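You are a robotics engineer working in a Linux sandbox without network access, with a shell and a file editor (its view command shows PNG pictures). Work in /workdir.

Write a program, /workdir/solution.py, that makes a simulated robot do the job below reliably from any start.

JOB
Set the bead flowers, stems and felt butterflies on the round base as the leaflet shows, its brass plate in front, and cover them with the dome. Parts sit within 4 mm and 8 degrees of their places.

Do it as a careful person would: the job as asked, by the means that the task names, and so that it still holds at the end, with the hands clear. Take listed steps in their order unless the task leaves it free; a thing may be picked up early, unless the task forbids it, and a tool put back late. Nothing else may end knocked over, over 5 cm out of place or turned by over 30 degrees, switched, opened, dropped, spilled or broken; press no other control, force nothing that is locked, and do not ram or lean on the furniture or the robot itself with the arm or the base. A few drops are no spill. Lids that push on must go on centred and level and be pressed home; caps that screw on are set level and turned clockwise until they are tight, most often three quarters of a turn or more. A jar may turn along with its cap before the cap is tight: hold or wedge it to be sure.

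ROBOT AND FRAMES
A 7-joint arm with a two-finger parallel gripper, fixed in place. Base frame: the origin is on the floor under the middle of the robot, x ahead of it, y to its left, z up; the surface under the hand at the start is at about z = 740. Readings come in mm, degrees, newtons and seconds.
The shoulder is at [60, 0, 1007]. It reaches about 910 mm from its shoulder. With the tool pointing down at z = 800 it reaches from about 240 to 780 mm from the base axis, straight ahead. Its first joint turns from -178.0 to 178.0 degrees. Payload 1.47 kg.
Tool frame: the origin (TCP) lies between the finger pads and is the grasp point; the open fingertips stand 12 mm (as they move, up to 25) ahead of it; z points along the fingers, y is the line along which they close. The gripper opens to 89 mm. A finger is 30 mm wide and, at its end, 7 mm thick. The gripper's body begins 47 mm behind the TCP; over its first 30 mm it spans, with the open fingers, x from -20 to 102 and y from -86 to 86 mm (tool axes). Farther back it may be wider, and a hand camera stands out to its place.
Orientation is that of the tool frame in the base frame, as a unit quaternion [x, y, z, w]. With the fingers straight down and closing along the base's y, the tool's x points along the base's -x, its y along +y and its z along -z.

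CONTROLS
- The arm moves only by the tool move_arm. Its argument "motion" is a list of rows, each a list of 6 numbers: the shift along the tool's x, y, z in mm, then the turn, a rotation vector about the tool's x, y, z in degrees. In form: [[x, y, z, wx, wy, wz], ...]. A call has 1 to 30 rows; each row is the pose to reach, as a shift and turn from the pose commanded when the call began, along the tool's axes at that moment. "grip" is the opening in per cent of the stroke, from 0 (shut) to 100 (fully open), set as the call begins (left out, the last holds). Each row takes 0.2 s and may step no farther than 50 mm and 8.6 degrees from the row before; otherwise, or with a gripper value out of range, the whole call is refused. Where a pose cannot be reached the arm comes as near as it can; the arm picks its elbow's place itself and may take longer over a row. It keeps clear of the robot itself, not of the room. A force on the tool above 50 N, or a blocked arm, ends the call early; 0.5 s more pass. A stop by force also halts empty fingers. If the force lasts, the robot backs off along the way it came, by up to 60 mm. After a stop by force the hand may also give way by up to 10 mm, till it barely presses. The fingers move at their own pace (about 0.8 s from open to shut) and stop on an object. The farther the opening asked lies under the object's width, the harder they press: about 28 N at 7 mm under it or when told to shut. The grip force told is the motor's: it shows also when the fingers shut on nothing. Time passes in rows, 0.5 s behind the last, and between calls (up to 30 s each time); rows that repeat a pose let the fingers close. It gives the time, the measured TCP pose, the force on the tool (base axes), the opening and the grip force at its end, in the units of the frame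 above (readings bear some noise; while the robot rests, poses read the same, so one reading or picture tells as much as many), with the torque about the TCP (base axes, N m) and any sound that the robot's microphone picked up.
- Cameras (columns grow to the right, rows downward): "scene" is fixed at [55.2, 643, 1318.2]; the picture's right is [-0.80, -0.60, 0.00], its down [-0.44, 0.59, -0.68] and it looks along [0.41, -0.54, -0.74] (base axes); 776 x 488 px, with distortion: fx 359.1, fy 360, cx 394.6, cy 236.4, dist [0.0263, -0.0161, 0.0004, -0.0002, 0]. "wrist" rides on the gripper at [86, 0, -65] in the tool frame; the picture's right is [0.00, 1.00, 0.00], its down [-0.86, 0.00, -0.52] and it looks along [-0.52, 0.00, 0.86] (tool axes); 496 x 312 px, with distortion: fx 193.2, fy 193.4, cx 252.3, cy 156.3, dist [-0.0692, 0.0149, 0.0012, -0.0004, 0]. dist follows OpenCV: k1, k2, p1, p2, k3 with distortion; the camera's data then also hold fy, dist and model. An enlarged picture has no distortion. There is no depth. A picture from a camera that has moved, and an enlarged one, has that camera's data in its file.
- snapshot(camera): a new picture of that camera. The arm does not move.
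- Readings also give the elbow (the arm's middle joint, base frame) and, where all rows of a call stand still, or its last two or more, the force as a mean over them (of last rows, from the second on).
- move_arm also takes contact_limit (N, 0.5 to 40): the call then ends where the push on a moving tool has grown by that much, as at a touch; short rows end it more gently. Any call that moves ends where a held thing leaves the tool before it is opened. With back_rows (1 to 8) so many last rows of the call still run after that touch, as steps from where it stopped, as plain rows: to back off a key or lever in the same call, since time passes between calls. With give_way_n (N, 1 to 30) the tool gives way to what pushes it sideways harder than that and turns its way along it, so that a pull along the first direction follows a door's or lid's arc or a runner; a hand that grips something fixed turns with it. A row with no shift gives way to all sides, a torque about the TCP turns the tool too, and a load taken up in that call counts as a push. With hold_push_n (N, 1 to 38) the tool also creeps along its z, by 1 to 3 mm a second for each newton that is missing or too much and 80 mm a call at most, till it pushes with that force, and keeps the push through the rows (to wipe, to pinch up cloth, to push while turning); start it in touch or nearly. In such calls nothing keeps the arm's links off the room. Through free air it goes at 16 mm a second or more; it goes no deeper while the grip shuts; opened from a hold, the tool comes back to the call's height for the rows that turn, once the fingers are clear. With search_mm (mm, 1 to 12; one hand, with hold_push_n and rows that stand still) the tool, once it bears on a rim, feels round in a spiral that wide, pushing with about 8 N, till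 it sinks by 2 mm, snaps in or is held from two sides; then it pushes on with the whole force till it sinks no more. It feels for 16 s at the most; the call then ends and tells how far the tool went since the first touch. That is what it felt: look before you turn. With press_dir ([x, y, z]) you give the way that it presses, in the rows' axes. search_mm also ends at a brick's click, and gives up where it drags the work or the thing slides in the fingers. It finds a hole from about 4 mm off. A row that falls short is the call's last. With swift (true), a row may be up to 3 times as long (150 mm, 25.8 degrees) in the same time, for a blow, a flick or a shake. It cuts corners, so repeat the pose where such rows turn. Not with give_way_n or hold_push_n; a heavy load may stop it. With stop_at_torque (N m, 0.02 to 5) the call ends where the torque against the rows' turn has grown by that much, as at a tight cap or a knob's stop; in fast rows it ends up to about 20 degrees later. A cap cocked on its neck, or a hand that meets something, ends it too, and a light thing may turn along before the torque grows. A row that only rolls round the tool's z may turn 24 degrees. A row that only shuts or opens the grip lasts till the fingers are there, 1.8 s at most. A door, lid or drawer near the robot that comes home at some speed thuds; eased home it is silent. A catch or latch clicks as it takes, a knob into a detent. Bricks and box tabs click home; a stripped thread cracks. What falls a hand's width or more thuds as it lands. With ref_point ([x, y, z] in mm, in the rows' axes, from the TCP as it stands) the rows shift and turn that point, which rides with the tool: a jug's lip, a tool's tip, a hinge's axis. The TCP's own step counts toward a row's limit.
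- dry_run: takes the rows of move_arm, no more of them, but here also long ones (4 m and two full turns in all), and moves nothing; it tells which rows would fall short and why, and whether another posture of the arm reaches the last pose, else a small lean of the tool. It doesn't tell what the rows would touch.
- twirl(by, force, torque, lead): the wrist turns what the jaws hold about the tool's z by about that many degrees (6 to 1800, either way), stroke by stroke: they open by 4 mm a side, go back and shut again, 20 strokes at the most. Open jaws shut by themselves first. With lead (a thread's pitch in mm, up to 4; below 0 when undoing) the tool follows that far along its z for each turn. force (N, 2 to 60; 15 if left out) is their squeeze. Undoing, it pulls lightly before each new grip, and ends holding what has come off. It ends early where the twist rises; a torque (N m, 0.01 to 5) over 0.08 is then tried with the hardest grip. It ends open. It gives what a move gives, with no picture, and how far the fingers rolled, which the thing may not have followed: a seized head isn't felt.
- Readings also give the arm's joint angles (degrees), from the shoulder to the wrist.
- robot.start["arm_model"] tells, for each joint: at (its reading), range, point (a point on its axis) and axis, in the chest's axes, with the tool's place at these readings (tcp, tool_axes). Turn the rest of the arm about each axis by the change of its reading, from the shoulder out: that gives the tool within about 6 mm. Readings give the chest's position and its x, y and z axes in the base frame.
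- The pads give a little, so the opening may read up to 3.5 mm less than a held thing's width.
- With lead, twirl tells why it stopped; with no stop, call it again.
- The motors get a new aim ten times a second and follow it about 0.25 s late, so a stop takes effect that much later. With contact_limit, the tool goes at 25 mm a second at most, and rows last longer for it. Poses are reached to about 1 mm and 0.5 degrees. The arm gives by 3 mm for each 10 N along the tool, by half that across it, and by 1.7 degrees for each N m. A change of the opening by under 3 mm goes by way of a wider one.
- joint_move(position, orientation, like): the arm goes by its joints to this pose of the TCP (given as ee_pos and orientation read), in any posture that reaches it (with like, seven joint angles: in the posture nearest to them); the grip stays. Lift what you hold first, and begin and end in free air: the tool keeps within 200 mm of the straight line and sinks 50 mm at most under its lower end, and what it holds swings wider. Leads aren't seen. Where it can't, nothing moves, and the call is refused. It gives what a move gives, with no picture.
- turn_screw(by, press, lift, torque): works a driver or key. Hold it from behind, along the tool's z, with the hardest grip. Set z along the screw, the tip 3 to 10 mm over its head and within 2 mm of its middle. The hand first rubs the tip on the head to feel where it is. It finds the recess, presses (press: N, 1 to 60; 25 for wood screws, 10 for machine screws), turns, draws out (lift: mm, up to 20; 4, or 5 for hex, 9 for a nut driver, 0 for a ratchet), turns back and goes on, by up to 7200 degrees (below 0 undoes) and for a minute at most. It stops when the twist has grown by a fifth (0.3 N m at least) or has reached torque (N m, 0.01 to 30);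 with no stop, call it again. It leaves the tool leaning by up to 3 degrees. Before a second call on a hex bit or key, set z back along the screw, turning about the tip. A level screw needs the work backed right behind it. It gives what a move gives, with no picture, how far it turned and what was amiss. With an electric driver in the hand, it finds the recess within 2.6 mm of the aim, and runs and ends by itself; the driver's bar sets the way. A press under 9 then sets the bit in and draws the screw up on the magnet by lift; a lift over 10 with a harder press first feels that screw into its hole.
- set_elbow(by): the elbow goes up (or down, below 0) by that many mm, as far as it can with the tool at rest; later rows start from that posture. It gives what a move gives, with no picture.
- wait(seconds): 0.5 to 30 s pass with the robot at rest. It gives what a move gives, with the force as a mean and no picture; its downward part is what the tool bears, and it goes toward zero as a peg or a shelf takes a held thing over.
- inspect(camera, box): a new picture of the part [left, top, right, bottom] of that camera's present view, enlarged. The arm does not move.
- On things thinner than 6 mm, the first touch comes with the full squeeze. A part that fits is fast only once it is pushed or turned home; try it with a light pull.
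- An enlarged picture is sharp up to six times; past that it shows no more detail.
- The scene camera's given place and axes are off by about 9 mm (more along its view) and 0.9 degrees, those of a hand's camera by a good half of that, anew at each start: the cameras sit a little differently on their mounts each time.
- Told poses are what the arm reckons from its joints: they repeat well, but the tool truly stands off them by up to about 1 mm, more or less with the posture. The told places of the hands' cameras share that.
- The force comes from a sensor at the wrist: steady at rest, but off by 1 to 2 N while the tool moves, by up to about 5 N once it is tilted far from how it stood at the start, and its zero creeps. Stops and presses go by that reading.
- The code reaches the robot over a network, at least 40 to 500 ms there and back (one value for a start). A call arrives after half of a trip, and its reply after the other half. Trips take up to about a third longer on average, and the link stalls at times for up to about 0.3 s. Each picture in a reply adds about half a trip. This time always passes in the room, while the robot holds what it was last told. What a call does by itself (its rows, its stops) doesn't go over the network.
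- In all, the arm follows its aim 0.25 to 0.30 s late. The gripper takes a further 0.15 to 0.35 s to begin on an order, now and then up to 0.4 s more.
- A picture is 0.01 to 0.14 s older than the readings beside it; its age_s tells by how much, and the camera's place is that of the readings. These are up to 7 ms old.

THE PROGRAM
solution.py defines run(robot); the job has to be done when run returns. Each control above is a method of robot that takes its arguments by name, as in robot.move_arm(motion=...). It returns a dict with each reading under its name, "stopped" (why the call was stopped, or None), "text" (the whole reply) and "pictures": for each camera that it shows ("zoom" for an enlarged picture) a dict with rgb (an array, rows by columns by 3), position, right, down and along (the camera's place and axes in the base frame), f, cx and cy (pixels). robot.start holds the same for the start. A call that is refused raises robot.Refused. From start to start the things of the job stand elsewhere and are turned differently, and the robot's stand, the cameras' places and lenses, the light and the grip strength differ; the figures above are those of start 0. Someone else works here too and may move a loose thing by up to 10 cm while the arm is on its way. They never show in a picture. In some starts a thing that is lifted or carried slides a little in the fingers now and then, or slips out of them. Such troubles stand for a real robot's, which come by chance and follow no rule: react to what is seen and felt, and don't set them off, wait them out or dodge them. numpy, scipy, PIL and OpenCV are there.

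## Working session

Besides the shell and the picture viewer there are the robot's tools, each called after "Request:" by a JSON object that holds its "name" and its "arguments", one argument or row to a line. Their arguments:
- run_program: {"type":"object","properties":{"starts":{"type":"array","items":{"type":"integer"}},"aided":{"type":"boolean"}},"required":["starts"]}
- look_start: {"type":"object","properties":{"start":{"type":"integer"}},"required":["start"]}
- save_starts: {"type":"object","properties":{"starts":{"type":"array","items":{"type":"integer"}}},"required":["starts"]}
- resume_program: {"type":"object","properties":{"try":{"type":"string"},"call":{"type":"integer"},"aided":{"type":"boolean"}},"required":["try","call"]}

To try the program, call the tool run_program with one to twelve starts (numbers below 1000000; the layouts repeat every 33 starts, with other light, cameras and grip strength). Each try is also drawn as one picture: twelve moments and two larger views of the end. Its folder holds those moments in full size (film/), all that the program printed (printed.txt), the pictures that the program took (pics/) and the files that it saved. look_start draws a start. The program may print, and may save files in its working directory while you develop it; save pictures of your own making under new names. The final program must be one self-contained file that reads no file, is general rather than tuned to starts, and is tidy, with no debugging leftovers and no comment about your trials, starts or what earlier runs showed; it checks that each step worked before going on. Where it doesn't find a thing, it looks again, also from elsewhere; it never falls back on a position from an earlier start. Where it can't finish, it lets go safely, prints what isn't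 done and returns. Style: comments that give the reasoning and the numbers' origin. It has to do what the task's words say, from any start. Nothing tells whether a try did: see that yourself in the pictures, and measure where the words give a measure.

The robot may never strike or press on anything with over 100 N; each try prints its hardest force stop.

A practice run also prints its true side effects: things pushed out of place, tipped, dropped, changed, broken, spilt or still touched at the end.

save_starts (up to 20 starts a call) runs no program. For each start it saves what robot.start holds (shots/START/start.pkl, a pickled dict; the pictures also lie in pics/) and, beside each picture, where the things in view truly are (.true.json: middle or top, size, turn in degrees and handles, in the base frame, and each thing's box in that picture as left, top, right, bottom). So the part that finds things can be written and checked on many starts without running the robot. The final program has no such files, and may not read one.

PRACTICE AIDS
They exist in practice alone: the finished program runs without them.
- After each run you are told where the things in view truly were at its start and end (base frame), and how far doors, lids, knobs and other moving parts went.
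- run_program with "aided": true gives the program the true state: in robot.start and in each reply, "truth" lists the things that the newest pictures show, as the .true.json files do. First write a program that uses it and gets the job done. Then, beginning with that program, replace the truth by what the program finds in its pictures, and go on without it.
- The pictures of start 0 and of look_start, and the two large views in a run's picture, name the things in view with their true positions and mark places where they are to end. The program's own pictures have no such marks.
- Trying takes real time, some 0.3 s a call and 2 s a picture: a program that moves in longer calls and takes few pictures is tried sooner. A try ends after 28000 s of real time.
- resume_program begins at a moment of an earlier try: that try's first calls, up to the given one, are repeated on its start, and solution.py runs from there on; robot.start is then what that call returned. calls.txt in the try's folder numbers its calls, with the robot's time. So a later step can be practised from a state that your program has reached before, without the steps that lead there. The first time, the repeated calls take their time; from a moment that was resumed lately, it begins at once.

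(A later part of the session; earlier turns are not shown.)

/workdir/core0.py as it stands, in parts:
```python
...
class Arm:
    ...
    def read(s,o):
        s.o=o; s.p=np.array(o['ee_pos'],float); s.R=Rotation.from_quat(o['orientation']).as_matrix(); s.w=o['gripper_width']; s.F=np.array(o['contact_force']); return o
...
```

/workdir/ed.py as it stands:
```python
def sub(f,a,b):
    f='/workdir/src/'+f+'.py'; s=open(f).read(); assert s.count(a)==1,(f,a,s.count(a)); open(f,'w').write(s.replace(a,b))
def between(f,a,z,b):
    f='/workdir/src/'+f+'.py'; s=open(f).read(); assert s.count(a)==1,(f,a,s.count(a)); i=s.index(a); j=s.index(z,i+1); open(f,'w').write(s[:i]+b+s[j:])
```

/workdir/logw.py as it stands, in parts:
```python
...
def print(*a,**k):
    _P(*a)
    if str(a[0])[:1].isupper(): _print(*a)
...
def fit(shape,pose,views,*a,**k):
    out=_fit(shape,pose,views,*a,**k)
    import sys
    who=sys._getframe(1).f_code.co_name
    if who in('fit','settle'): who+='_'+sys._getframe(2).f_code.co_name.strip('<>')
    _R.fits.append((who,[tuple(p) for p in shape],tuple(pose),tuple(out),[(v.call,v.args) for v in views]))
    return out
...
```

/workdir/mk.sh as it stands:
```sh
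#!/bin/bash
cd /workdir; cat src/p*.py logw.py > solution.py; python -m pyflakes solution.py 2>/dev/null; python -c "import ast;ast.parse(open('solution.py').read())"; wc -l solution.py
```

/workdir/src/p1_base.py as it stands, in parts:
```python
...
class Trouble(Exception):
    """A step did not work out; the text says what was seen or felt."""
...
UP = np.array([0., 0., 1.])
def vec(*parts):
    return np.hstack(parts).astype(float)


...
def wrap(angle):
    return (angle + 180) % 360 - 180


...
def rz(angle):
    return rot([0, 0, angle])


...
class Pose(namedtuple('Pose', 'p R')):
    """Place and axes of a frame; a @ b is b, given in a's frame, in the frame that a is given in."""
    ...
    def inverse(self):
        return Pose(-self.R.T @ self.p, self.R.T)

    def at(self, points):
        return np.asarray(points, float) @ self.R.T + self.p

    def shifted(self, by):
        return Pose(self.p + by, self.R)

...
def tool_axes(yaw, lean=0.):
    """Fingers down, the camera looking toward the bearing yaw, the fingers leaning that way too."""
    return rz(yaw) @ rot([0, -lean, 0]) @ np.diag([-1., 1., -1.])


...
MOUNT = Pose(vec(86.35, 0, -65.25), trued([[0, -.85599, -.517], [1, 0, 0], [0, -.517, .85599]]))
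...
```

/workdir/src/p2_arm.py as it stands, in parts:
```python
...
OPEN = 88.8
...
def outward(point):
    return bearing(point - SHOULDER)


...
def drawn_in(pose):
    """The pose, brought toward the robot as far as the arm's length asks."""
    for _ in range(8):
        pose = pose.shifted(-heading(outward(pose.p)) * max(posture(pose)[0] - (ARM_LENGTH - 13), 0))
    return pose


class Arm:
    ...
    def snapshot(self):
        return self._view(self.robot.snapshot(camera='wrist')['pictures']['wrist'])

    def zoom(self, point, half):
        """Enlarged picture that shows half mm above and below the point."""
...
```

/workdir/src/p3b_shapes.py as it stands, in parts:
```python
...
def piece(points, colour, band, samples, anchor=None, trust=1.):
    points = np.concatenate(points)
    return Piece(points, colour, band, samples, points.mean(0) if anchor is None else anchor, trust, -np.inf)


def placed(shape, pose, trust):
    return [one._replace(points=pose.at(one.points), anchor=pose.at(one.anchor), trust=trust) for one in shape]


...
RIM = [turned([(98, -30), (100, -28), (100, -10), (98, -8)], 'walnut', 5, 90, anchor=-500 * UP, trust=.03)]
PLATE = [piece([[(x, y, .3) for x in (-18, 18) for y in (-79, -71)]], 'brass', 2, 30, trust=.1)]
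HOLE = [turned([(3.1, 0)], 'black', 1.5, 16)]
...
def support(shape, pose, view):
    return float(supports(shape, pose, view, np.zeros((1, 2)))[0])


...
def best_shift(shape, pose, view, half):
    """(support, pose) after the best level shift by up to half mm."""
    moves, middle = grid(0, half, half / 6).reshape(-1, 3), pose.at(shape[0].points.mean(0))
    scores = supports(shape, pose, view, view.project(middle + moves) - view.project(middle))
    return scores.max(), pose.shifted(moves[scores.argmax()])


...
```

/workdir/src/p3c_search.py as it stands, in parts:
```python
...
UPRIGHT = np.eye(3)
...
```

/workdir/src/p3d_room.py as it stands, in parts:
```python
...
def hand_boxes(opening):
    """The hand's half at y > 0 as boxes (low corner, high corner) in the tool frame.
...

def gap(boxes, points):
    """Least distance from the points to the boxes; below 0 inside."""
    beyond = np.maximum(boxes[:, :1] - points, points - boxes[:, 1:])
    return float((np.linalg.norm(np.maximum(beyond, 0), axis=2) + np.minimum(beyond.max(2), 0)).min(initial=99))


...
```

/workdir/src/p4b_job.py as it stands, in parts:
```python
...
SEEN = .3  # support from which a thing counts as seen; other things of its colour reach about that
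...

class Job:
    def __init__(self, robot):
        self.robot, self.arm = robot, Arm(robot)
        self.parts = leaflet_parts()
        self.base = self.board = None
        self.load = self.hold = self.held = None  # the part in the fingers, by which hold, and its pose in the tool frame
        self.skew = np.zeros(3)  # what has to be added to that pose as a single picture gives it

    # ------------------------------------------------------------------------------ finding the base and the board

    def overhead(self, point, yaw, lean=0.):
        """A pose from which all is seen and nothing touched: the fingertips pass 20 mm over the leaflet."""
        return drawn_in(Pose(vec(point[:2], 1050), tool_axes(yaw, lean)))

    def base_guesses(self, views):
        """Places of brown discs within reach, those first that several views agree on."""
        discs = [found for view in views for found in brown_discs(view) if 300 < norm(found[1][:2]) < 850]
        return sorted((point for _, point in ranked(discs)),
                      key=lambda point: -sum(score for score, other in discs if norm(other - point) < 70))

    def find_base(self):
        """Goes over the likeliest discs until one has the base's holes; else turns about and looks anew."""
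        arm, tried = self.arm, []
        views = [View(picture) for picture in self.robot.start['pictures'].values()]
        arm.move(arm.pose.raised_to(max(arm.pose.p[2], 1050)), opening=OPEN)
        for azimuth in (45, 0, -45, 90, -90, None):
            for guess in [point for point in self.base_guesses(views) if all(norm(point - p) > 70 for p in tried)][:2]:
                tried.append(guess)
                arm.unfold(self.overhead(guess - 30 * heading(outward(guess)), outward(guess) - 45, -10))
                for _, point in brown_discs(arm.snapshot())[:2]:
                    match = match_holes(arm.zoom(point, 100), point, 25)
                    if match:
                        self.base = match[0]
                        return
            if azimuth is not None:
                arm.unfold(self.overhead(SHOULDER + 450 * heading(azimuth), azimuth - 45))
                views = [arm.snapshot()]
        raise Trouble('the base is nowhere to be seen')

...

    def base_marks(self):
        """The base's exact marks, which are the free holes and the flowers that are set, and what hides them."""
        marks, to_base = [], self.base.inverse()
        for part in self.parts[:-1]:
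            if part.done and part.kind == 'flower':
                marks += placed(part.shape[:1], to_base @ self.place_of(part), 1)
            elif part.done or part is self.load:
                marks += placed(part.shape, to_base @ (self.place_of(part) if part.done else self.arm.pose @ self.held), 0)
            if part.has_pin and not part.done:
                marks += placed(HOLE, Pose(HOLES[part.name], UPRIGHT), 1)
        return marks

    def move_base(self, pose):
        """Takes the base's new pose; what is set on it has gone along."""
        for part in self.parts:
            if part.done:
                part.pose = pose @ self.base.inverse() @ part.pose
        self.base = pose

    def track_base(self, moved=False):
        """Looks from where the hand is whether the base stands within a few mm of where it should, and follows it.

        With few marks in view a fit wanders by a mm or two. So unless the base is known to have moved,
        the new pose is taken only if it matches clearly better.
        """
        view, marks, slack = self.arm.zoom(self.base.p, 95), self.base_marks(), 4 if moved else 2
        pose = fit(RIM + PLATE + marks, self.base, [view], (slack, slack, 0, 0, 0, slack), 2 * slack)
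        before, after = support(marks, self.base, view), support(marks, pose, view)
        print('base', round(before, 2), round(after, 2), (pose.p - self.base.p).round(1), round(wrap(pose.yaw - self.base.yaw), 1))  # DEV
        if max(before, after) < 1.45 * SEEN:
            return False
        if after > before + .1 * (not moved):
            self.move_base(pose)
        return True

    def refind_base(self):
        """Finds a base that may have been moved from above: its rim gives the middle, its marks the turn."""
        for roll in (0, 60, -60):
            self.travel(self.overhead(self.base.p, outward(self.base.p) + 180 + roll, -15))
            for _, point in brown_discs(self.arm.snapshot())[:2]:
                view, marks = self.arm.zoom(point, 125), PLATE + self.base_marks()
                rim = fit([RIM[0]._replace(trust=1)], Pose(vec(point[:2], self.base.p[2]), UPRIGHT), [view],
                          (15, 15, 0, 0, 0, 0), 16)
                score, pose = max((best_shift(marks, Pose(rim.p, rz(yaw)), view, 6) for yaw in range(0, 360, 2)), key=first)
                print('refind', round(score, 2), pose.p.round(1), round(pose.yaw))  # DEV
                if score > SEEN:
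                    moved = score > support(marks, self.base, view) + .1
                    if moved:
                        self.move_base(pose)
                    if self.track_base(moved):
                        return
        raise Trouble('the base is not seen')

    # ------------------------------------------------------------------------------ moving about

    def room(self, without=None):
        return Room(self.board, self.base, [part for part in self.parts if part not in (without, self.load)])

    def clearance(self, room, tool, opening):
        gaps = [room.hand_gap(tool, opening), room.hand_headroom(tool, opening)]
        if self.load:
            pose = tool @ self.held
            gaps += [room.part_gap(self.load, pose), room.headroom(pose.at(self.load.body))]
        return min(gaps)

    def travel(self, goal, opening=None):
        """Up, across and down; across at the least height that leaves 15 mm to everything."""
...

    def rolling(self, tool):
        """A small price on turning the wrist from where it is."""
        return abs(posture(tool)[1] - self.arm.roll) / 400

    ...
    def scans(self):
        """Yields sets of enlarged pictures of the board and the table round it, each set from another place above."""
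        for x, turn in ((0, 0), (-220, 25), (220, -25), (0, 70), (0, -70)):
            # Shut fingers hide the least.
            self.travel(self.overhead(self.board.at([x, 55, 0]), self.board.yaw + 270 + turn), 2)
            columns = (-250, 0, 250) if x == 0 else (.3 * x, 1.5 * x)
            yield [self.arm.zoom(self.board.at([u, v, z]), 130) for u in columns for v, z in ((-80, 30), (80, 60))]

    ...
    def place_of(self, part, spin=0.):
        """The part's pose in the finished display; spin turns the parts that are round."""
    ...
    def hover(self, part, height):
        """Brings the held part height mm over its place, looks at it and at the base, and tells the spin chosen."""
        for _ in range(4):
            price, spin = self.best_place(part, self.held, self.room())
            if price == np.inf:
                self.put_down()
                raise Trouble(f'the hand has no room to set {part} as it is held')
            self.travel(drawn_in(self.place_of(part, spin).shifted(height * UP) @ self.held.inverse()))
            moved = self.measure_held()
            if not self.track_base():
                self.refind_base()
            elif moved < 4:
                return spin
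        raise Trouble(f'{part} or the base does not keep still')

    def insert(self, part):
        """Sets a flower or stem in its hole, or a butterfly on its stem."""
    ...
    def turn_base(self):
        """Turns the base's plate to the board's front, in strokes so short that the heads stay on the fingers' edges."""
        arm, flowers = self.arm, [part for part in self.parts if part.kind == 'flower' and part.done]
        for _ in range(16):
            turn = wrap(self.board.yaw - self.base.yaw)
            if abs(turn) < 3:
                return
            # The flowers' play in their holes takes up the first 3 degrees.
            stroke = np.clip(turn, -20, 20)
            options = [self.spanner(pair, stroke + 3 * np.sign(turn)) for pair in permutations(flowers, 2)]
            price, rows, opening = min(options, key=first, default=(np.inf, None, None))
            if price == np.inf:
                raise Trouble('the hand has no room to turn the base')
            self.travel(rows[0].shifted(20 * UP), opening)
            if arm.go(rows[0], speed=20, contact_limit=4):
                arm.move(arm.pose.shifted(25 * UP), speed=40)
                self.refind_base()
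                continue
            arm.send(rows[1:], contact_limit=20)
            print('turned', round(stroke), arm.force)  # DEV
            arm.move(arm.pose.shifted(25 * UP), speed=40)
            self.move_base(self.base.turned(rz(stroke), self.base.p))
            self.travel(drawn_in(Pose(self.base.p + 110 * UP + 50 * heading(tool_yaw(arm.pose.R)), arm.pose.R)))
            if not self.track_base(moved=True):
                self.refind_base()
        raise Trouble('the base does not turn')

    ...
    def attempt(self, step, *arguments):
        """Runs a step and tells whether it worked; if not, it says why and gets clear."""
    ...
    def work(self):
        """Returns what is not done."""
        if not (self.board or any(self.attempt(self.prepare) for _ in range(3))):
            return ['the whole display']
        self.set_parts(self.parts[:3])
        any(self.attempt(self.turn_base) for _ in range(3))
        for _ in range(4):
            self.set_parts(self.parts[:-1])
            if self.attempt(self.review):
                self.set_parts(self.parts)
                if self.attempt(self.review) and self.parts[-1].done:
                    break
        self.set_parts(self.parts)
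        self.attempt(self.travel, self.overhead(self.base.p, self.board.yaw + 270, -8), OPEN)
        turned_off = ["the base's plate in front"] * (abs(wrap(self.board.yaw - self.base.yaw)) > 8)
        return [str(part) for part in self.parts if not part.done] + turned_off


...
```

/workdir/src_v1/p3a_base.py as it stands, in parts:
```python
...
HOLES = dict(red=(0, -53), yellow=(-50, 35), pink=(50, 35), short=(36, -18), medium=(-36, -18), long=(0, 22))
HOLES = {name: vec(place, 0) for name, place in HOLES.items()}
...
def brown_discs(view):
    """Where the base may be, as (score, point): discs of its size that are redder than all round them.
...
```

View /workdir/m.png

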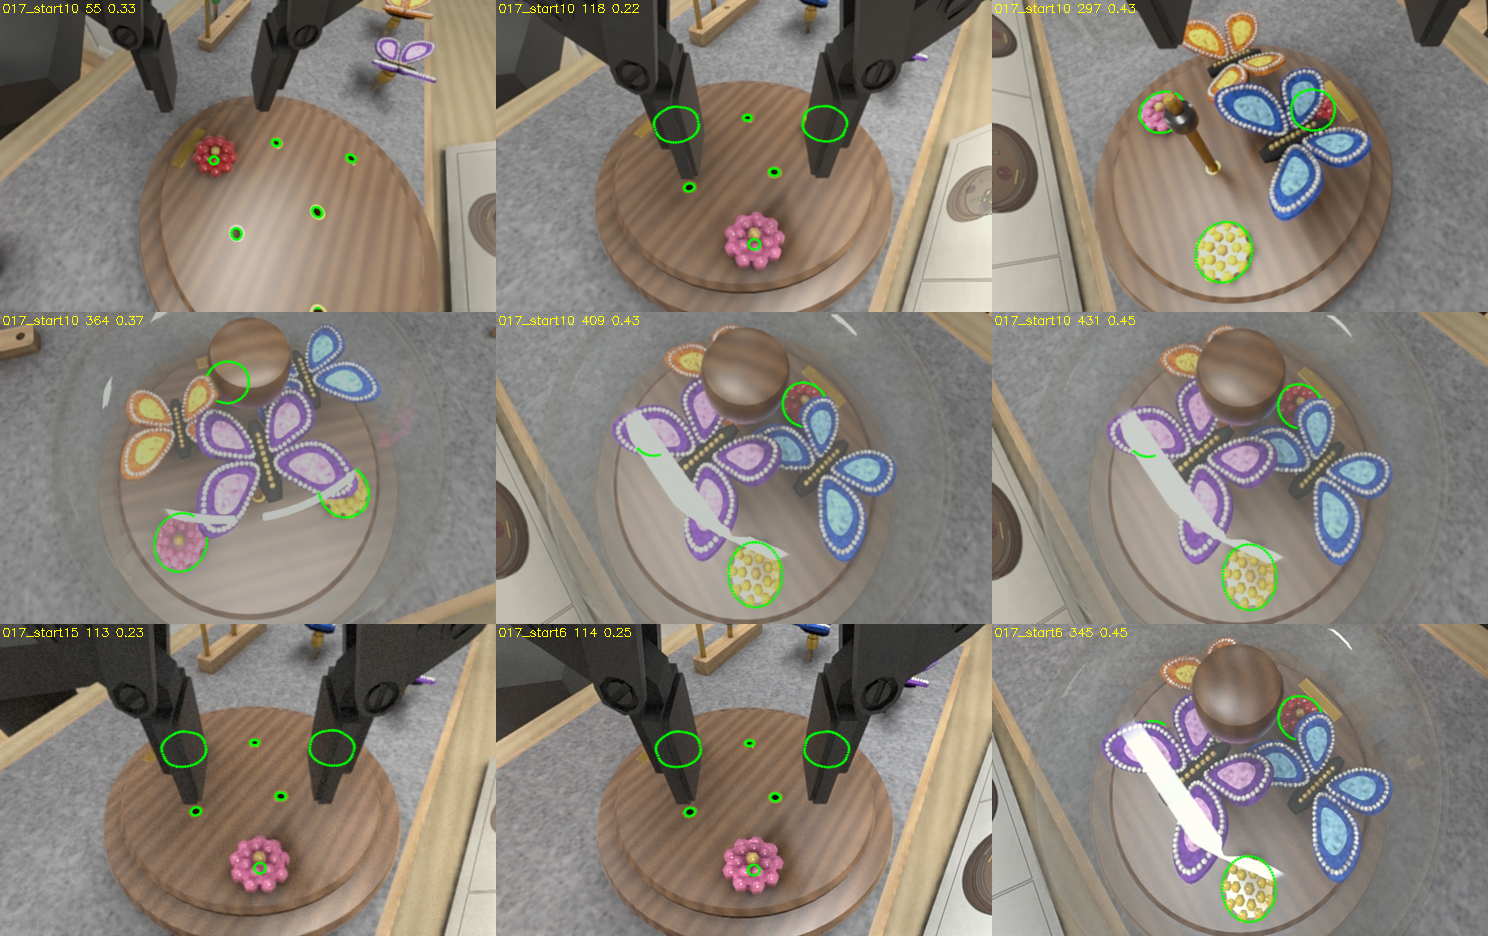

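```bash
cd /workdir && python - <<'E'
from ed import *
between('p4b_job','    def base_marks(','    def move_base(','''    def base_marks(self):
        """The base's exact marks, which are the free holes and the flowers that are set, and the parts that hide them."""
        marks, to_base = [], self.base.inverse()
        for part in self.parts:
            if part.done and part.kind == 'flower':
                marks += placed(part.shape[:1], to_base @ self.place_of(part), 1)
            elif part.done:
                marks += placed(part.shape, to_base @ part.pose, 0)
            elif part.has_pin:
                marks += placed(HOLE, Pose(HOLES[part.name], UPRIGHT), 1)
        return marks

    def screens(self):
        """The fingers and the loose parts, which may hide the base's marks too, in the base's frame."""
        arm, to_base = self.arm, self.base.inverse()
        screens = placed(finger_shape(arm.opening), to_base @ arm.pose, 0)
        for part in self.parts:
            if part.pose and not part.done:
                screens += placed(part.shape, to_base @ (arm.pose @ self.held if part is self.load else part.pose), 0)
        return screens

''')
between('p4b_job','    def track_base(','    # ------------------------------------------------------------------------------ moving about','''    def track_base(self, moved=False):
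        """Follows the base by a few mm, looking from where the hand is, and tells the support of its marks.

        With few marks in view a fit wanders by a mm or two. So unless the base is known to have moved,
        the new pose is taken only if it matches clearly better.
        """
        view, slack = self.arm.zoom(self.base.p, 95), 4 if moved else 2
        marks = self.base_marks() + self.screens()
        pose = fit(RIM + PLATE + marks, self.base, [view], (slack, slack, 0, 0, 0, slack), 2 * slack)
        before, after = support(marks, self.base, view), support(marks, pose, view)
        print('base', round(before, 2), round(after, 2), (pose.p - self.base.p).round(1), round(wrap(pose.yaw - self.base.yaw), 1))  # DEV
        if after > max(before + .1 * (not moved), SEEN):
            self.move_base(pose)
        return max(before, after)

    def refind_base(self):
        """Finds a base that may have been moved from above: its rim gives the middle, its marks the turn."""
        for roll in (0, 60, -60):
            self.look_down(self.base.p, outward(self.base.p) + 180 + roll, -15)
            found = []
            for point in [self.base.p] + [point for _, point in brown_discs(self.arm.snapshot())[:2]]:
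                view, marks = self.arm.zoom(point, 125), PLATE + self.base_marks()
                rim = fit([RIM[0]._replace(trust=1)], Pose(vec(point[:2], self.base.p[2]), UPRIGHT), [view],
                          (15, 15, 0, 0, 0, 0), 16)
                found += [best_shift(marks, Pose(rim.p, rz(yaw)), view, 6) for yaw in range(0, 360, 2)]
                found.append((support(marks, self.base, view) + .1, self.base))
            score, pose = max(found, key=first)
            print('refind', round(score, 2), pose.p.round(1), round(pose.yaw), pose is self.base)  # DEV
            if score > SEEN:
                moved = pose is not self.base
                self.move_base(pose)
                if self.track_base(moved) > SEEN:
                    return
        raise Trouble('the base is not seen')

    def base_stayed(self):
        """Tells whether the base is seen where it was; if not, it is found anew."""
        stayed = self.track_base() > SEEN
        if not stayed:
            self.refind_base()
        return stayed

''')
sub('p4b_job','''    def rolling(self''','''    def look_down(self, point, yaw, lean, opening=None):
        """Goes high over the point; higher still with a load that hangs far down."""
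        pose, room = overhead(point, yaw, lean), self.room()
        while self.clearance(room, pose, OPEN) < 15 and pose.p[2] < 1130:
            pose = drawn_in(pose.shifted(10 * UP))
        self.travel(pose, opening)

    def rolling(self''')
between('p4b_job','    def overhead(','    def base_guesses(','')
sub('p4b_job','''class Job:''','''def overhead(point, yaw, lean=0.):
    """A pose from which all is seen and nothing touched: the fingertips pass 20 mm over the leaflet."""
    return drawn_in(Pose(vec(point[:2], 1050), tool_axes(yaw, lean)))


class Job:''')
sub('p4b_job',"self.travel(self.overhead(self.board.at([x, 55, 0]), self.board.yaw + 270 + turn), 2)","self.look_down(self.board.at([x, 55, 0]), self.board.yaw + 270 + turn, 0, 2)")
sub('p4b_job',"self.attempt(self.travel, self.overhead(self.base.p, self.board.yaw + 270, -8), OPEN)","self.attempt(self.look_down, self.base.p, self.board.yaw + 270, -8, OPEN)")
f='/workdir/src/p4b_job.py'; s=open(f).read().replace('self.overhead(','overhead('); open(f,'w').write(s)
sub('p4b_job','''            if not self.track_base():
                self.refind_base()
            elif moved < 4:
                return spin
''','''            if self.base_stayed() and moved < 4:
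                return spin
''')
sub('p4b_job','''            if not self.track_base():
                self.refind_base()
            place, off''','''            self.base_stayed()
            place, off''')
sub('p4b_job','''        if not self.track_base():
            self.refind_base()
            return [part for part in self.parts if part.done and part.kind in ('flower', 'butterfly')] * (not dome.done)
        found, shown = [], [part for part in self.parts[:-1] if part.done]
        for part in shown:
            if part.kind != 'stem':
''','''        self.base_stayed()
        found = []
        for part in self.parts:
            if part.done and part.kind in ('flower', 'butterfly'):
''')
sub('p4b_job','''            if not self.track_base(moved=True):''','''            if self.track_base(moved=True) < 2 * SEEN:''')
sub('p3d_room','''def gap(boxes''','''def finger_shape(opening):
    """The fingers in the tool frame, as pieces that hide whatever else is in the picture."""
    return [piece([np.array(list(product(*box.T))) * [1, side, 1]], 'black', 0, 0, anchor=MOUNT.p, trust=0)
            for box in hand_boxes(opening)[:3] for side in (1, -1)]


def gap(boxes''')
E
echo "2 1" > drops.txt; ./mk.sh
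```

```text
1893 solution.py
```

Request:
{"name": "run_program", "arguments": {
  "starts": [16,17,19,20,21,22,33,34],
  "aided": true
}}

```text
start 16: the program ran to its end; ended at 1227 s after 530 calls; force stops 0; side effects: none; picture: runs/018_start16/film.png
truly, at the start (base frame, mm): round walnut base middle [378.0, 484.0, 765.0], turned -45.0 degrees; red bead flower middle [428.0, 230.0, 765.0], turned -45.0 degrees; yellow bead flower middle [474.0, 184.0, 765.0], turned -45.0 degrees; pink bead flower middle [382.0, 276.0, 765.0], turned -45.0 degrees; short brass stem middle [131.0, 527.0, 776.0], turned -45.0 degrees; orange felt butterfly middle [212.0, 728.0, 781.0], turned -45.0 degrees; medium brass stem middle [92.0, 566.0, 788.0], turned -45.0 degrees; blue felt butterfly middle [180.0, 612.0, 781.0], turned -45.0 degrees; long brass stem middle [170.0, 488.0, 800.0], turned -45.0 degrees; purple felt butterfly middle [293.0, 647.0, 781.0], turned -45.0 degrees; clear display dome middle [551.0, 318.0, 831.0], turned -45.0 degrees
truly, at the end (base frame, mm): round walnut base middle [378.0, 484.0, 765.0], turned -45.0 degrees; red bead flower middle [341.0, 447.0, 780.0], turned -15.0 degrees; yellow bead flower middle [368.0, 544.0, 780.0], turned -15.0 degrees; pink bead flower middle [438.0, 473.0, 780.0], turned -45.0 degrees; orange felt butterfly middle [391.0, 446.0, 822.0], turned -45.0 degrees; blue felt butterfly middle [340.0, 497.0, 846.0], turned -45.0 degrees; purple felt butterfly middle [394.0, 501.0, 871.0], turned -45.0 degrees; clear display dome middle [379.0, 484.0, 853.0], turned -15.0 degrees; grey bead board middle [343.0, 449.0, 757.0], turned -45.0 degrees; dome display leaflet middle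 [517.0, 672.0, 873.0], turned -49.0 degrees
Trouble: a move ended early (the held thing left the tool)
Trouble: a move ended early (the held thing left the tool)
Trouble: the orange butterfly is nowhere to be seen
Trouble: the fingers met something beside the orange butterfly
Done: all parts are set and covered.

start 17: the program ran to its end; ended at 811 s after 387 calls; force stops 0; side effects: none; picture: runs/018_start17/film.png
truly, at the start (base frame, mm): round walnut base middle [414.0, 449.0, 765.0], turned -45.0 degrees; red bead flower middle [463.0, 195.0, 765.0], turned -45.0 degrees; yellow bead flower middle [509.0, 149.0, 765.0], turned -45.0 degrees; pink bead flower middle [417.0, 240.0, 765.0], turned -45.0 degrees; short brass stem middle [166.0, 491.0, 776.0], turned -45.0 degrees; orange felt butterfly middle [247.0, 693.0, 781.0], turned -45.0 degrees; medium brass stem middle [127.0, 530.0, 788.0], turned -45.0 degrees; blue felt butterfly middle [216.0, 576.0, 781.0], turned -45.0 degrees; long brass stem middle [205.0, 453.0, 800.0], turned -45.0 degrees; purple felt butterfly middle [329.0, 612.0, 781.0], turned -45.0 degrees; clear display dome middle [587.0, 283.0, 831.0], turned -45.0 degrees; grey bead board middle [378.0, 414.0, 757.0], turned -45.0 degrees
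truly, at the end (base frame, mm): round walnut base middle [414.0, 449.0, 765.0], turned -45.0 degrees; red bead flower middle [376.0, 412.0, 780.0], turned -15.0 degrees; yellow bead flower middle [403.0, 509.0, 795.0], turned -133.0 degrees; pink bead flower middle [474.0, 438.0, 780.0], turned -15.0 degrees; short brass stem middle [426.0, 410.0, 790.0], turned -59.0 degrees; orange felt butterfly middle [261.0, 738.0, 765.0], turned -23.0 degrees; blue felt butterfly middle [376.0, 462.0, 846.0], turned -45.0 degrees; purple felt butterfly middle [430.0, 465.0, 871.0], turned -46.0 degrees; clear display dome middle [414.0, 449.0, 853.0], turned -30.0 degrees; grey bead board middle [378.0, 414.0, 757.0], turned -45.0 degrees; dome display leaflet middle [569.0, 616.0, 873.0], turned -48.0 degrees
Trouble: a move ended early (the held thing left the tool)
Trouble: a move ended early (the held thing left the tool)
Trouble: the hand has no room to take the orange butterfly
Trouble: the hand has no room to take the orange butterfly
Trouble: the hand has no room to take the orange butterfly
Trouble: the hand has no room to take the orange butterfly
Trouble: the hand has no room to take the orange butterfly
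Trouble: the hand has no room to take the orange butterfly
Not done: the orange butterfly

start 19: the program ran to its end; ended at 2854 s after 795 calls; force stops 0; side effects: none; picture: runs/018_start19/film.png
truly, at the start (base frame, mm): round walnut base middle [425.0, 399.0, 765.0], turned -39.0 degrees; red bead flower middle [533.0, 186.0, 765.0], turned -44.0 degrees; yellow bead flower middle [585.0, 161.0, 765.0], turned -21.0 degrees; pink bead flower middle [487.0, 231.0, 765.0], turned -44.0 degrees; short brass stem middle [231.0, 478.0, 776.0], turned -44.0 degrees; orange felt butterfly middle [309.0, 681.0, 781.0], turned -44.0 degrees; medium brass stem middle [192.0, 516.0, 788.0], turned -44.0 degrees; blue felt butterfly middle [280.0, 564.0, 781.0], turned -44.0 degrees; long brass stem middle [271.0, 440.0, 800.0], turned -44.0 degrees; purple felt butterfly middle [392.0, 601.0, 781.0], turned -44.0 degrees; clear display dome middle [656.0, 276.0, 831.0], turned -44.0 degrees; grey bead board middle [445.0, 404.0, 757.0], turned -44.0 degrees; dome display leaflet middle [611.0, 659.0, 873.0], turned -43.0 degrees
truly, at the end (base frame, mm): round walnut base middle [425.0, 399.0, 765.0], turned -39.0 degrees; red bead flower middle [392.0, 358.0, 780.0], turned -9.0 degrees; yellow bead flower middle [552.0, 430.0, 765.0], turned 139.0 degrees; pink bead flower middle [487.0, 231.0, 765.0], turned -44.0 degrees; short brass stem middle [231.0, 478.0, 776.0], turned -44.0 degrees; orange felt butterfly middle [309.0, 681.0, 781.0], turned -44.0 degrees; medium brass stem middle [192.0, 516.0, 788.0], turned -44.0 degrees; blue felt butterfly middle [280.0, 564.0, 781.0], turned -44.0 degrees; long brass stem middle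 [271.0, 440.0, 800.0], turned -44.0 degrees; purple felt butterfly middle [392.0, 601.0, 781.0], turned -44.0 degrees; clear display dome middle [426.0, 400.0, 853.0], turned -8.0 degrees; grey bead board middle [445.0, 404.0, 757.0], turned -44.0 degrees; dome display leaflet middle [611.0, 659.0, 873.0], turned -43.0 degrees
s slipped
Trouble in getting clear: the yellow flower has slipped
Trouble: the yellow flower has slipped
Trouble in getting clear: the yellow flower has slipped
Trouble in getting clear: the yellow flower has slipped
Trouble in getting clear: the yellow flower has slipped
Trouble: the yellow flower has slipped
Trouble in getting clear: the yellow flower has slipped
Trouble in getting clear: the yellow flower has slipped
Trouble in getting clear: the yellow flower has slipped
Trouble: the yellow flower has slipped
Trouble in getting clear: the yellow flower has slipped
Trouble in getting clear: the yellow flower has slipped
Trouble in getting clear: the yellow flower has slipped
Trouble: the yellow flower has slipped
Trouble in getting clear: the yellow flower has slipped
Trouble in getting clear: the yellow flower has slipped
Trouble in getting clear: the yellow flower has slipped
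Trouble: the yellow flower has slipped
Trouble in getting clear: the yellow flower has slipped
Trouble in getting clear: the yellow flower has slipped
Trouble in getting clear: the yellow flower has slipped
Trouble: the yellow flower has slipped
Trouble in getting clear: the yellow flower has slipped
Trouble in getting clear: the yellow flower has slipped
Trouble in getting clear: the yellow flower has slipped
Trouble: the yellow flower has slipped
Trouble in getting clear: the yellow flower has slipped
Trouble in getting clear: the yellow flower has slipped
Trouble in getting clear: the yellow flower has slipped
Trouble: the yellow flower has slipped
Trouble in getting clear: the yellow flower has slipped
Trouble in getting clear: the yellow flower has slipped
Trouble in getting clear: the yellow flower has slipped
Trouble: the yellow flower has slipped
Trouble in getting clear: the yellow flower has slipped
Trouble in getting clear: the yellow flower has slipped
Trouble in getting clear: the yellow flower has slipped
Trouble: the yellow flower has slipped
Trouble in getting clear: the yellow flower has slipped
Trouble in getting clear: the yellow flower has slipped
Trouble in getting clear: the yellow flower has slipped
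Trouble: the yellow flower has slipped
Trouble in getting clear: the yellow flower has slipped
Trouble in getting clear: the yellow flower has slipped
Trouble in getting clear: the yellow flower has slipped
Not done: the yellow flower, the pink flower, the short stem, the medium stem, the long stem, the orange butterfly, the blue butterfly, the purple butterfly

start 20: the program ran to its end; ended at 751 s after 430 calls; force stops 0; side effects: none; picture: runs/018_start20/film.png
truly, at the start (base frame, mm): round walnut base middle [449.0, 414.0, 765.0], turned -45.0 degrees; red bead flower middle [498.0, 159.0, 765.0], turned -45.0 degrees; yellow bead flower middle [544.0, 113.0, 765.0], turned -45.0 degrees; pink bead flower middle [453.0, 205.0, 765.0], turned -45.0 degrees; short brass stem middle [201.0, 456.0, 776.0], turned -45.0 degrees; orange felt butterfly middle [283.0, 658.0, 781.0], turned -45.0 degrees; medium brass stem middle [163.0, 495.0, 788.0], turned -45.0 degrees; blue felt butterfly middle [251.0, 541.0, 781.0], turned -45.0 degrees; long brass stem middle [240.0, 417.0, 800.0], turned -45.0 degrees; purple felt butterfly middle [364.0, 576.0, 781.0], turned -45.0 degrees; clear display dome middle [622.0, 248.0, 831.0], turned -45.0 degrees; grey bead board middle [414.0, 378.0, 757.0], turned -45.0 degrees
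truly, at the end (base frame, mm): round walnut base middle [449.0, 414.0, 765.0], turned -45.0 degrees; red bead flower middle [412.0, 376.0, 780.0], turned -19.0 degrees; yellow bead flower middle [439.0, 474.0, 780.0], turned 0.0 degrees; pink bead flower middle [509.0, 403.0, 780.0], turned -44.0 degrees; orange felt butterfly middle [462.0, 375.0, 822.0], turned -45.0 degrees; medium brass stem middle [410.0, 427.0, 802.0], turned -76.0 degrees; blue felt butterfly middle [411.0, 427.0, 846.0], turned -45.0 degrees; long brass stem middle [464.0, 429.0, 815.0], turned -64.0 degrees; purple felt butterfly middle [465.0, 429.0, 871.0], turned -45.0 degrees; clear display dome middle [450.0, 413.0, 853.0], turned -10.0 degrees; grey bead board middle [414.0, 378.0, 757.0], turned -45.0 degrees; dome display leaflet middle [646.0, 547.0, 873.0], turned -46.0 degrees
Trouble: a move ended early (the held thing left the tool)
Trouble: a move ended early (the held thing left the tool)
Trouble: a move ended early (stopped in row 8: the held thing left the tool; the commanded pose is now the measured one)
Done: all parts are set and covered.

start 21: the program ran to its end; ended at 719 s after 427 calls; force stops 0; side effects: none; picture: runs/018_start21/film.png
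truly, at the start (base frame, mm): round walnut base middle [414.0, 449.0, 765.0], turned -45.0 degrees; red bead flower middle [463.0, 194.0, 765.0], turned -45.0 degrees; yellow bead flower middle [509.0, 148.0, 765.0], turned -45.0 degrees; pink bead flower middle [424.0, 260.0, 765.0], turned 149.0 degrees; short brass stem middle [166.0, 491.0, 776.0], turned -45.0 degrees; orange felt butterfly middle [248.0, 693.0, 781.0], turned -45.0 degrees; medium brass stem middle [127.0, 530.0, 788.0], turned -45.0 degrees; blue felt butterfly middle [216.0, 576.0, 781.0], turned -45.0 degrees; long brass stem middle [205.0, 453.0, 800.0], turned -45.0 degrees; purple felt butterfly middle [329.0, 612.0, 781.0], turned -45.0 degrees; clear display dome middle [587.0, 283.0, 831.0], turned -45.0 degrees; grey bead board middle [378.0, 414.0, 757.0], turned -45.0 degrees
truly, at the end (base frame, mm): round walnut base middle [414.0, 449.0, 765.0], turned -45.0 degrees; red bead flower middle [376.0, 411.0, 780.0], turned -15.0 degrees; yellow bead flower middle [403.0, 510.0, 780.0], turned 0.0 degrees; pink bead flower middle [473.0, 438.0, 780.0], turned 150.0 degrees; orange felt butterfly middle [427.0, 412.0, 822.0], turned -45.0 degrees; blue felt butterfly middle [376.0, 461.0, 846.0], turned -45.0 degrees; purple felt butterfly middle [430.0, 464.0, 871.0], turned -45.0 degrees; clear display dome middle [413.0, 448.0, 853.0], turned -15.0 degrees; grey bead board middle [378.0, 414.0, 757.0], turned -45.0 degrees; dome display leaflet middle [583.0, 616.0, 873.0], turned -45.0 degrees
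Trouble: a move ended early (the held thing left the tool)
Trouble: a move ended early (the held thing left the tool)
Done: all parts are set and covered.

start 22: the program ran to its end; ended at 667 s after 379 calls; force stops 0; side effects: none; picture: runs/018_start22/film.png
truly, at the start (base frame, mm): round walnut base middle [555.0, 378.0, 765.0], turned -45.0 degrees; red bead flower middle [605.0, 124.0, 765.0], turned -45.0 degrees; yellow bead flower middle [651.0, 78.0, 765.0], turned -45.0 degrees; pink bead flower middle [559.0, 170.0, 765.0], turned -45.0 degrees; short brass stem middle [308.0, 421.0, 776.0], turned -45.0 degrees; orange felt butterfly middle [389.0, 622.0, 781.0], turned -45.0 degrees; medium brass stem middle [269.0, 460.0, 788.0], turned -45.0 degrees; blue felt butterfly middle [357.0, 506.0, 781.0], turned -45.0 degrees; long brass stem middle [346.0, 382.0, 800.0], turned -45.0 degrees; purple felt butterfly middle [470.0, 541.0, 781.0], turned -45.0 degrees; clear display dome middle [728.0, 212.0, 831.0], turned -45.0 degrees; grey bead board middle [520.0, 343.0, 757.0], turned -45.0 degrees
truly, at the end (base frame, mm): round walnut base middle [555.0, 378.0, 765.0], turned -45.0 degrees; red bead flower middle [518.0, 341.0, 780.0], turned 0.0 degrees; yellow bead flower middle [545.0, 438.0, 780.0], turned 0.0 degrees; pink bead flower middle [616.0, 368.0, 780.0], turned 15.0 degrees; short brass stem middle [568.0, 341.0, 790.0], turned -63.0 degrees; orange felt butterfly middle [568.0, 341.0, 822.0], turned -45.0 degrees; medium brass stem middle [517.0, 391.0, 802.0], turned -74.0 degrees; blue felt butterfly middle [517.0, 392.0, 846.0], turned -45.0 degrees; long brass stem middle [570.0,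 394.0, 815.0], turned -131.0 degrees; purple felt butterfly middle [571.0, 394.0, 871.0], turned -45.0 degrees; clear display dome middle [556.0, 379.0, 853.0], turned -30.0 degrees; grey bead board middle [520.0, 343.0, 757.0], turned -45.0 degrees; dome display leaflet middle [704.0, 557.0, 873.0], turned -45.0 degrees
Trouble: a move ended early (the held thing left the tool)
Trouble: a move ended early (the held thing left the tool)
Done: all parts are set and covered.

start 33: the program ran to its end; ended at 737 s after 458 calls; force stops 0; side effects: none; picture: runs/018_start33/film.png
truly, at the start (base frame, mm): round walnut base middle [449.0, 414.0, 765.0], turned -45.0 degrees; red bead flower middle [498.0, 159.0, 765.0], turned -45.0 degrees; yellow bead flower middle [544.0, 113.0, 765.0], turned -45.0 degrees; pink bead flower middle [436.0, 213.0, 765.0], turned -139.0 degrees; short brass stem middle [201.0, 456.0, 776.0], turned -45.0 degrees; orange felt butterfly middle [283.0, 658.0, 781.0], turned -45.0 degrees; medium brass stem middle [163.0, 495.0, 788.0], turned -45.0 degrees; blue felt butterfly middle [251.0, 541.0, 781.0], turned -45.0 degrees; long brass stem middle [240.0, 417.0, 800.0], turned -45.0 degrees; purple felt butterfly middle [364.0, 576.0, 781.0], turned -45.0 degrees; clear display dome middle [622.0, 248.0, 831.0], turned -45.0 degrees
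truly, at the end (base frame, mm): round walnut base middle [449.0, 414.0, 765.0], turned -45.0 degrees; red bead flower middle [411.0, 376.0, 780.0], turned -105.0 degrees; yellow bead flower middle [439.0, 474.0, 780.0], turned 0.0 degrees; pink bead flower middle [510.0, 403.0, 780.0], turned -93.0 degrees; orange felt butterfly middle [462.0, 376.0, 822.0], turned -45.0 degrees; blue felt butterfly middle [411.0, 427.0, 846.0], turned -45.0 degrees; purple felt butterfly middle [465.0, 430.0, 871.0], turned -45.0 degrees; clear display dome middle [449.0, 414.0, 853.0], turned -15.0 degrees; grey bead board middle [414.0, 378.0, 757.0], turned -45.0 degrees; dome display leaflet middle [587.0, 593.0, 873.0], turned -44.0 degrees
Trouble: a move ended early (the held thing left the tool)
Trouble: a move ended early (it fell short)
Trouble: a move ended early (the held thing left the tool)
Done: all parts are set and covered.

start 34: the program ran to its end; ended at 877 s after 474 calls; force stops 0; side effects: none; picture: runs/018_start34/film.png
truly, at the start (base frame, mm): round walnut base middle [449.0, 414.0, 765.0], turned -45.0 degrees; red bead flower middle [498.0, 159.0, 765.0], turned -45.0 degrees; yellow bead flower middle [544.0, 113.0, 765.0], turned -45.0 degrees; pink bead flower middle [453.0, 205.0, 765.0], turned -45.0 degrees; short brass stem middle [201.0, 456.0, 776.0], turned -45.0 degrees; orange felt butterfly middle [283.0, 658.0, 781.0], turned -45.0 degrees; medium brass stem middle [163.0, 495.0, 788.0], turned -45.0 degrees; blue felt butterfly middle [251.0, 541.0, 781.0], turned -45.0 degrees; long brass stem middle [240.0, 417.0, 800.0], turned -45.0 degrees; purple felt butterfly middle [364.0, 576.0, 781.0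], turned -45.0 degrees; clear display dome middle [631.0, 230.0, 831.0], turned 38.0 degrees; grey bead board middle [414.0, 378.0, 757.0], turned -45.0 degrees
truly, at the end (base frame, mm): round walnut base middle [449.0, 414.0, 765.0], turned -45.0 degrees; red bead flower middle [412.0, 376.0, 780.0], turned 0.0 degrees; yellow bead flower middle [439.0, 474.0, 780.0], turned 0.0 degrees; pink bead flower middle [509.0, 403.0, 780.0], turned -30.0 degrees; orange felt butterfly middle [462.0, 376.0, 822.0], turned -45.0 degrees; blue felt butterfly middle [411.0, 426.0, 846.0], turned -45.0 degrees; long brass stem middle [465.0, 430.0, 815.0], turned 52.0 degrees; purple felt butterfly middle [465.0, 430.0, 871.0], turned -45.0 degrees; clear display dome middle [449.0, 412.0, 853.0], turned 37.0 degrees; grey bead board middle [414.0, 378.0, 757.0], turned -45.0 degrees; dome display leaflet middle [637.0, 558.0, 873.0], turned -46.0 degrees
Trouble: a move ended early (stopped in row 10: the held thing left the tool; the commanded pose is now the measured one)
Trouble: a move ended early (the held thing left the tool)
Trouble: a move ended early (the held thing left the tool)
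Trouble: a move ended early (stopped in row 8: the held thing left the tool; the commanded pose is now the measured one)
Trouble: a move ended early (stopped in row 7: the held thing left the tool; the commanded pose is now the measured one)
Done: all parts are set and covered.
```

```bash
cd /workdir; cat > ts.sh <<'E'
#!/bin/bash
# ts.sh run: only the unusual lines
cd /workdir/runs; for d in $1*; do echo "--- $d"; grep -E "^elsewhere|^Trouble|^unseen|^candidate|^refind|^check .* (0\.[6-9]|[1-9]\.?)[0-9]* \[|^enter .* [2-9] |Error|File|^put down|^Lean|^Not|^DROP the|^plan .* (inf|[1-9][0-9]\.)|^examine .*\] (1[5-9]|[2-9][0-9]|1[0-9][0-9])\.[0-9] " $d/trace.txt | cut -c1-130 | awk '!/getting clear/ || c++<2' | uniq | head -${2:-30}; done
E
./ts.sh 018 24
```

```text
--- 018_start16
DROP the long stem at [254. 492. 960.] board [-93. -34. 210.]
Trouble: a move ended early (the held thing left the tool)
unseen the long stem 0.2
candidate the long stem [253.8 493.1 749.6] 1
DROP the orange butterfly at [283. 631. 916.] board [-172.   85.  166.]
Trouble: a move ended early (the held thing left the tool)
unseen the orange butterfly 0.0
candidate the orange butterfly [281.3 661.6 753. ] 49
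elsewhere the orange butterfly 0.32 [333.5 642.6 757.7] 64
unseen the orange butterfly 0.12
candidate the orange butterfly [304.9 643.2 754.2] 53
unseen the orange butterfly 0.34
candidate the orange butterfly [263.  682.4 754.1] 52
elsewhere the orange butterfly 0.39 [299.6 618.6 753.5] 53
examine the orange butterfly [0.22 0.19] [303.6 634.4 766.5] 52.6 102.5
candidate the orange butterfly [319.  450.  814.1] 178
unseen the orange butterfly 0.26
candidate the orange butterfly [279.4 661.9 755.2] 53
unseen the orange butterfly 0.19
Trouble: the orange butterfly is nowhere to be seen
candidate the orange butterfly [270.8 620.7 784.1] 176
examine the orange butterfly [0.71 0.67] [270.5 620.  782.3] 175.1 -53.7
plan the orange butterfly inf
Trouble: the fingers met something beside the orange butterfly
--- 018_start17
DROP the yellow flower at [509. 149. 889.] board [281. -94. 139.]
Trouble: a move ended early (the held thing left the tool)
elsewhere the yellow flower 0.78 [500.2  90.8 753. ] 57
elsewhere the yellow flower 0.83 [525.5 109.1 752.4] 55
examine the yellow flower [0.91 0.77] [524.1 110.1 744. ] 46.1 -38.9
DROP the orange butterfly at [253. 699. 887.] board [-289.  112.  137.]
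Trouble: a move ended early (the held thing left the tool)
elsewhere the orange butterfly 0.76 [274.9 734.6 756.5] 54
examine the orange butterfly [0.82 0.73] [274.4 734.4 755.2] 53.7 -18.8
plan the orange butterfly inf
Trouble: the hand has no room to take the orange butterfly
examine the orange butterfly [0.73 0.81] [274.3 734.1 755.5] 53.9 -19.1
plan the orange butterfly inf
Trouble: the hand has no room to take the orange butterfly
examine the orange butterfly [0.81 0.75] [274.1 734.1 755.7] 54.0 -19.1
plan the orange butterfly inf
Trouble: the hand has no room to take the orange butterfly
examine the orange butterfly [0.58 0.82] [274.2 734.4 754.9] 53.6 -18.4
plan the orange butterfly inf
Trouble: the hand has no room to take the orange butterfly
examine the orange butterfly [0.82 0.73] [274.2 734.4 755.3] 53.8 -19.0
plan the orange butterfly inf
Trouble: the hand has no room to take the orange butterfly
examine the orange butterfly [0.75 0.8 ] [274.2 734.3 755.6] 53.9 -19.1
--- 018_start19
unseen the yellow flower 0.1
candidate the yellow flower [223.6 475.7 751.5] 57
unseen the yellow flower 0.23
candidate the yellow flower [264.1 437.9 751.3] 56
elsewhere the yellow flower 0.39 [256.5 498.6 749.1] 0
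elsewhere the yellow flower 0.38 [235.5 483.2 781. ] 173
examine the yellow flower [0.31 0.23] [231.3 477.7 800.5] 172.4 54.1
candidate the yellow flower [334.1 700.2 750.9] 55
elsewhere the yellow flower 0.36 [358.7 683.6 749.2] 1
elsewhere the yellow flower 0.47 [254.1 722.4 781.1] 179
elsewhere the yellow flower 0.6 [318.  724.  749.1] 0
candidate the yellow flower [313.3 687.8 751.2] 56
elsewhere the yellow flower 0.35 [308.6 728.5 749.2] 1
elsewhere the yellow flower 0.75 [359.8 653.7 751.3] 56
unseen the yellow flower 0.11
candidate the yellow flower [309.4 669.6 781.1] 176
unseen the yellow flower 0.24
candidate the yellow flower [366.2 340.2 763.2] 1
examine the yellow flower [0.33 0.27] [364.8 352.7 779.7] 62.1 21.7
candidate the yellow flower [696.6 152.2 750.2] 53
check the yellow flower 1.4 [-2.6  1.4  5.3] [-0. -0.  0.]
Trouble: the yellow flower is not in its seat
check the yellow flower 1.77 [-1.  -0.1  7.1] [ 0. -0.  0.]
Trouble: the yellow flower is not in its seat
--- 018_start20
DROP the red flower at [466. 241. 878.] board [133. -62. 128.]
Trouble: a move ended early (the held thing left the tool)
elsewhere the red flower 0.37 [480.1 225.1 753.3] 55
DROP the blue butterfly at [257. 547. 932.] board [-232.    9.  182.]
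Trouble: a move ended early (the held thing left the tool)
elsewhere the blue butterfly 0.73 [277.7 594.9 757.7] 54
examine the blue butterfly [0.83 0.78] [278.3 596.2 756. ] 54.2 -7.2
plan the blue butterfly inf
put down the blue butterfly [202. 589. 752.] 0
check the blue butterfly 0.68 [ 2.1  1.6 -0.7] [0.2 1.6 0.3]
check the blue butterfly 0.81 [ 2.4  2.  -0.8] [ 0.2  1.7 -0.2]
Trouble: a move ended early (stopped in row 8: the held thing left the tool; the commanded pose is now the measured one)
--- 018_start21
DROP the short stem at [253. 465. 890.] board [-123.  -54.  140.]
Trouble: a move ended early (the held thing left the tool)
unseen the short stem 0.2
candidate the short stem [258.  466.9 750.5] 78
examine the short stem [0.92 0.94] [260.4 465.6 753.3] 82.1 176.8
DROP the purple butterfly at [368. 568. 965.] board [-115.  101.  215.]
Trouble: a move ended early (the held thing left the tool)
elsewhere the purple butterfly 0.65 [341.  566.7 785.3] 177
examine the purple butterfly [0.72 0.75] [342.4 566.3 784.5] 175.0 -78.5
plan the purple butterfly inf
put down the purple butterfly [148. 627. 771.] 85
examine the purple butterfly [0.84 0.86] [143.7 626.6 755.5] 52.9 94.2
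plan the purple butterfly inf
put down the purple butterfly [187. 522. 751.] 0
--- 018_start22
DROP the long stem at [347. 382. 961.] board [-150.  -96.  211.]
Trouble: a move ended early (the held thing left the tool)
DROP the purple butterfly at [477. 546. 937.] board [-174.  112.  187.]
Trouble: a move ended early (the held thing left the tool)
elsewhere the purple butterfly 0.76 [507.3 581.1 755.2] 54
examine the purple butterfly [0.76 0.72] [507.2 580.4 754.5] 52.3 -42.3
plan the purple butterfly inf
put down the purple butterfly [330. 450. 750.] 0
--- 018_start33
DROP the red flower at [499. 158. 846.] board [215. -96.  96.]
Trouble: a move ended early (the held thing left the tool)
examine the red flower [0.75 0.9 ] [506.5 154.  766.6] 53.0 -118.5
refind 0.74 [449.7 413.3 780.9] -45 True
refind 0.81 [450.  413.7 780.9] -45 True
refind 0.8 [450.  413.7 780.9] -45 True
refind 0.84 [450.  413.7 780.9] -45 True
enter the red flower 4 2.36 [2.1 1.7 3.1]
enter the red flower 5 1.63 [0.8 0.6 0.6]
enter the red flower 6 1.58 [ 0.  -0.4  5. ]
Trouble: a move ended early (it fell short)
put down the red flower [194. 565. 753.] 55
examine the red flower [0.92 0.89] [193.7 564.5 752. ] 53.8 -106.6
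DROP the long stem at [241. 417. 952.] board [-151.  -96.  202.]
Trouble: a move ended early (the held thing left the tool)
--- 018_start34
Trouble: a move ended early (stopped in row 10: the held thing left the tool; the commanded pose is now the measured one)
unseen the short stem 0.3
candidate the short stem [279.6 434.8 751.4] 80
examine the short stem [0.9  0.96] [278.5 435.4 751.6] 80.3 87.7
DROP the long stem at [352. 423. 961.] board [-78. -12. 211.]
Trouble: a move ended early (the held thing left the tool)
elsewhere the long stem 0.43 [325.3 421.4 754.3] 88
examine the long stem [0.78 0.87] [326.9 417.8 753.3] 87.4 -63.2
DROP the orange butterfly at [289. 663. 916.] board [-293.  113.  166.]
Trouble: a move ended early (the held thing left the tool)
elsewhere the orange butterfly 0.77 [314.6 693.5 755.3] 54
examine the orange butterfly [0.81 0.68] [314.4 692.9 754.2] 52.3 -42.1
plan the orange butterfly inf
put down the orange butterfly [288. 334. 750.] 0
Trouble: a move ended early (stopped in row 8: the held thing left the tool; the commanded pose is now the measured one)
elsewhere the purple butterfly 0.76 [418.4 587.  756.6] 55
examine the purple butterfly [0.86 0.69] [419.2 587.  754.9] 54.3 43.9
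plan the purple butterfly inf
put down the purple butterfly [203. 589. 750.] 0
Trouble: a move ended early (stopped in row 7: the held thing left the tool; the commanded pose is now the measured one)
```

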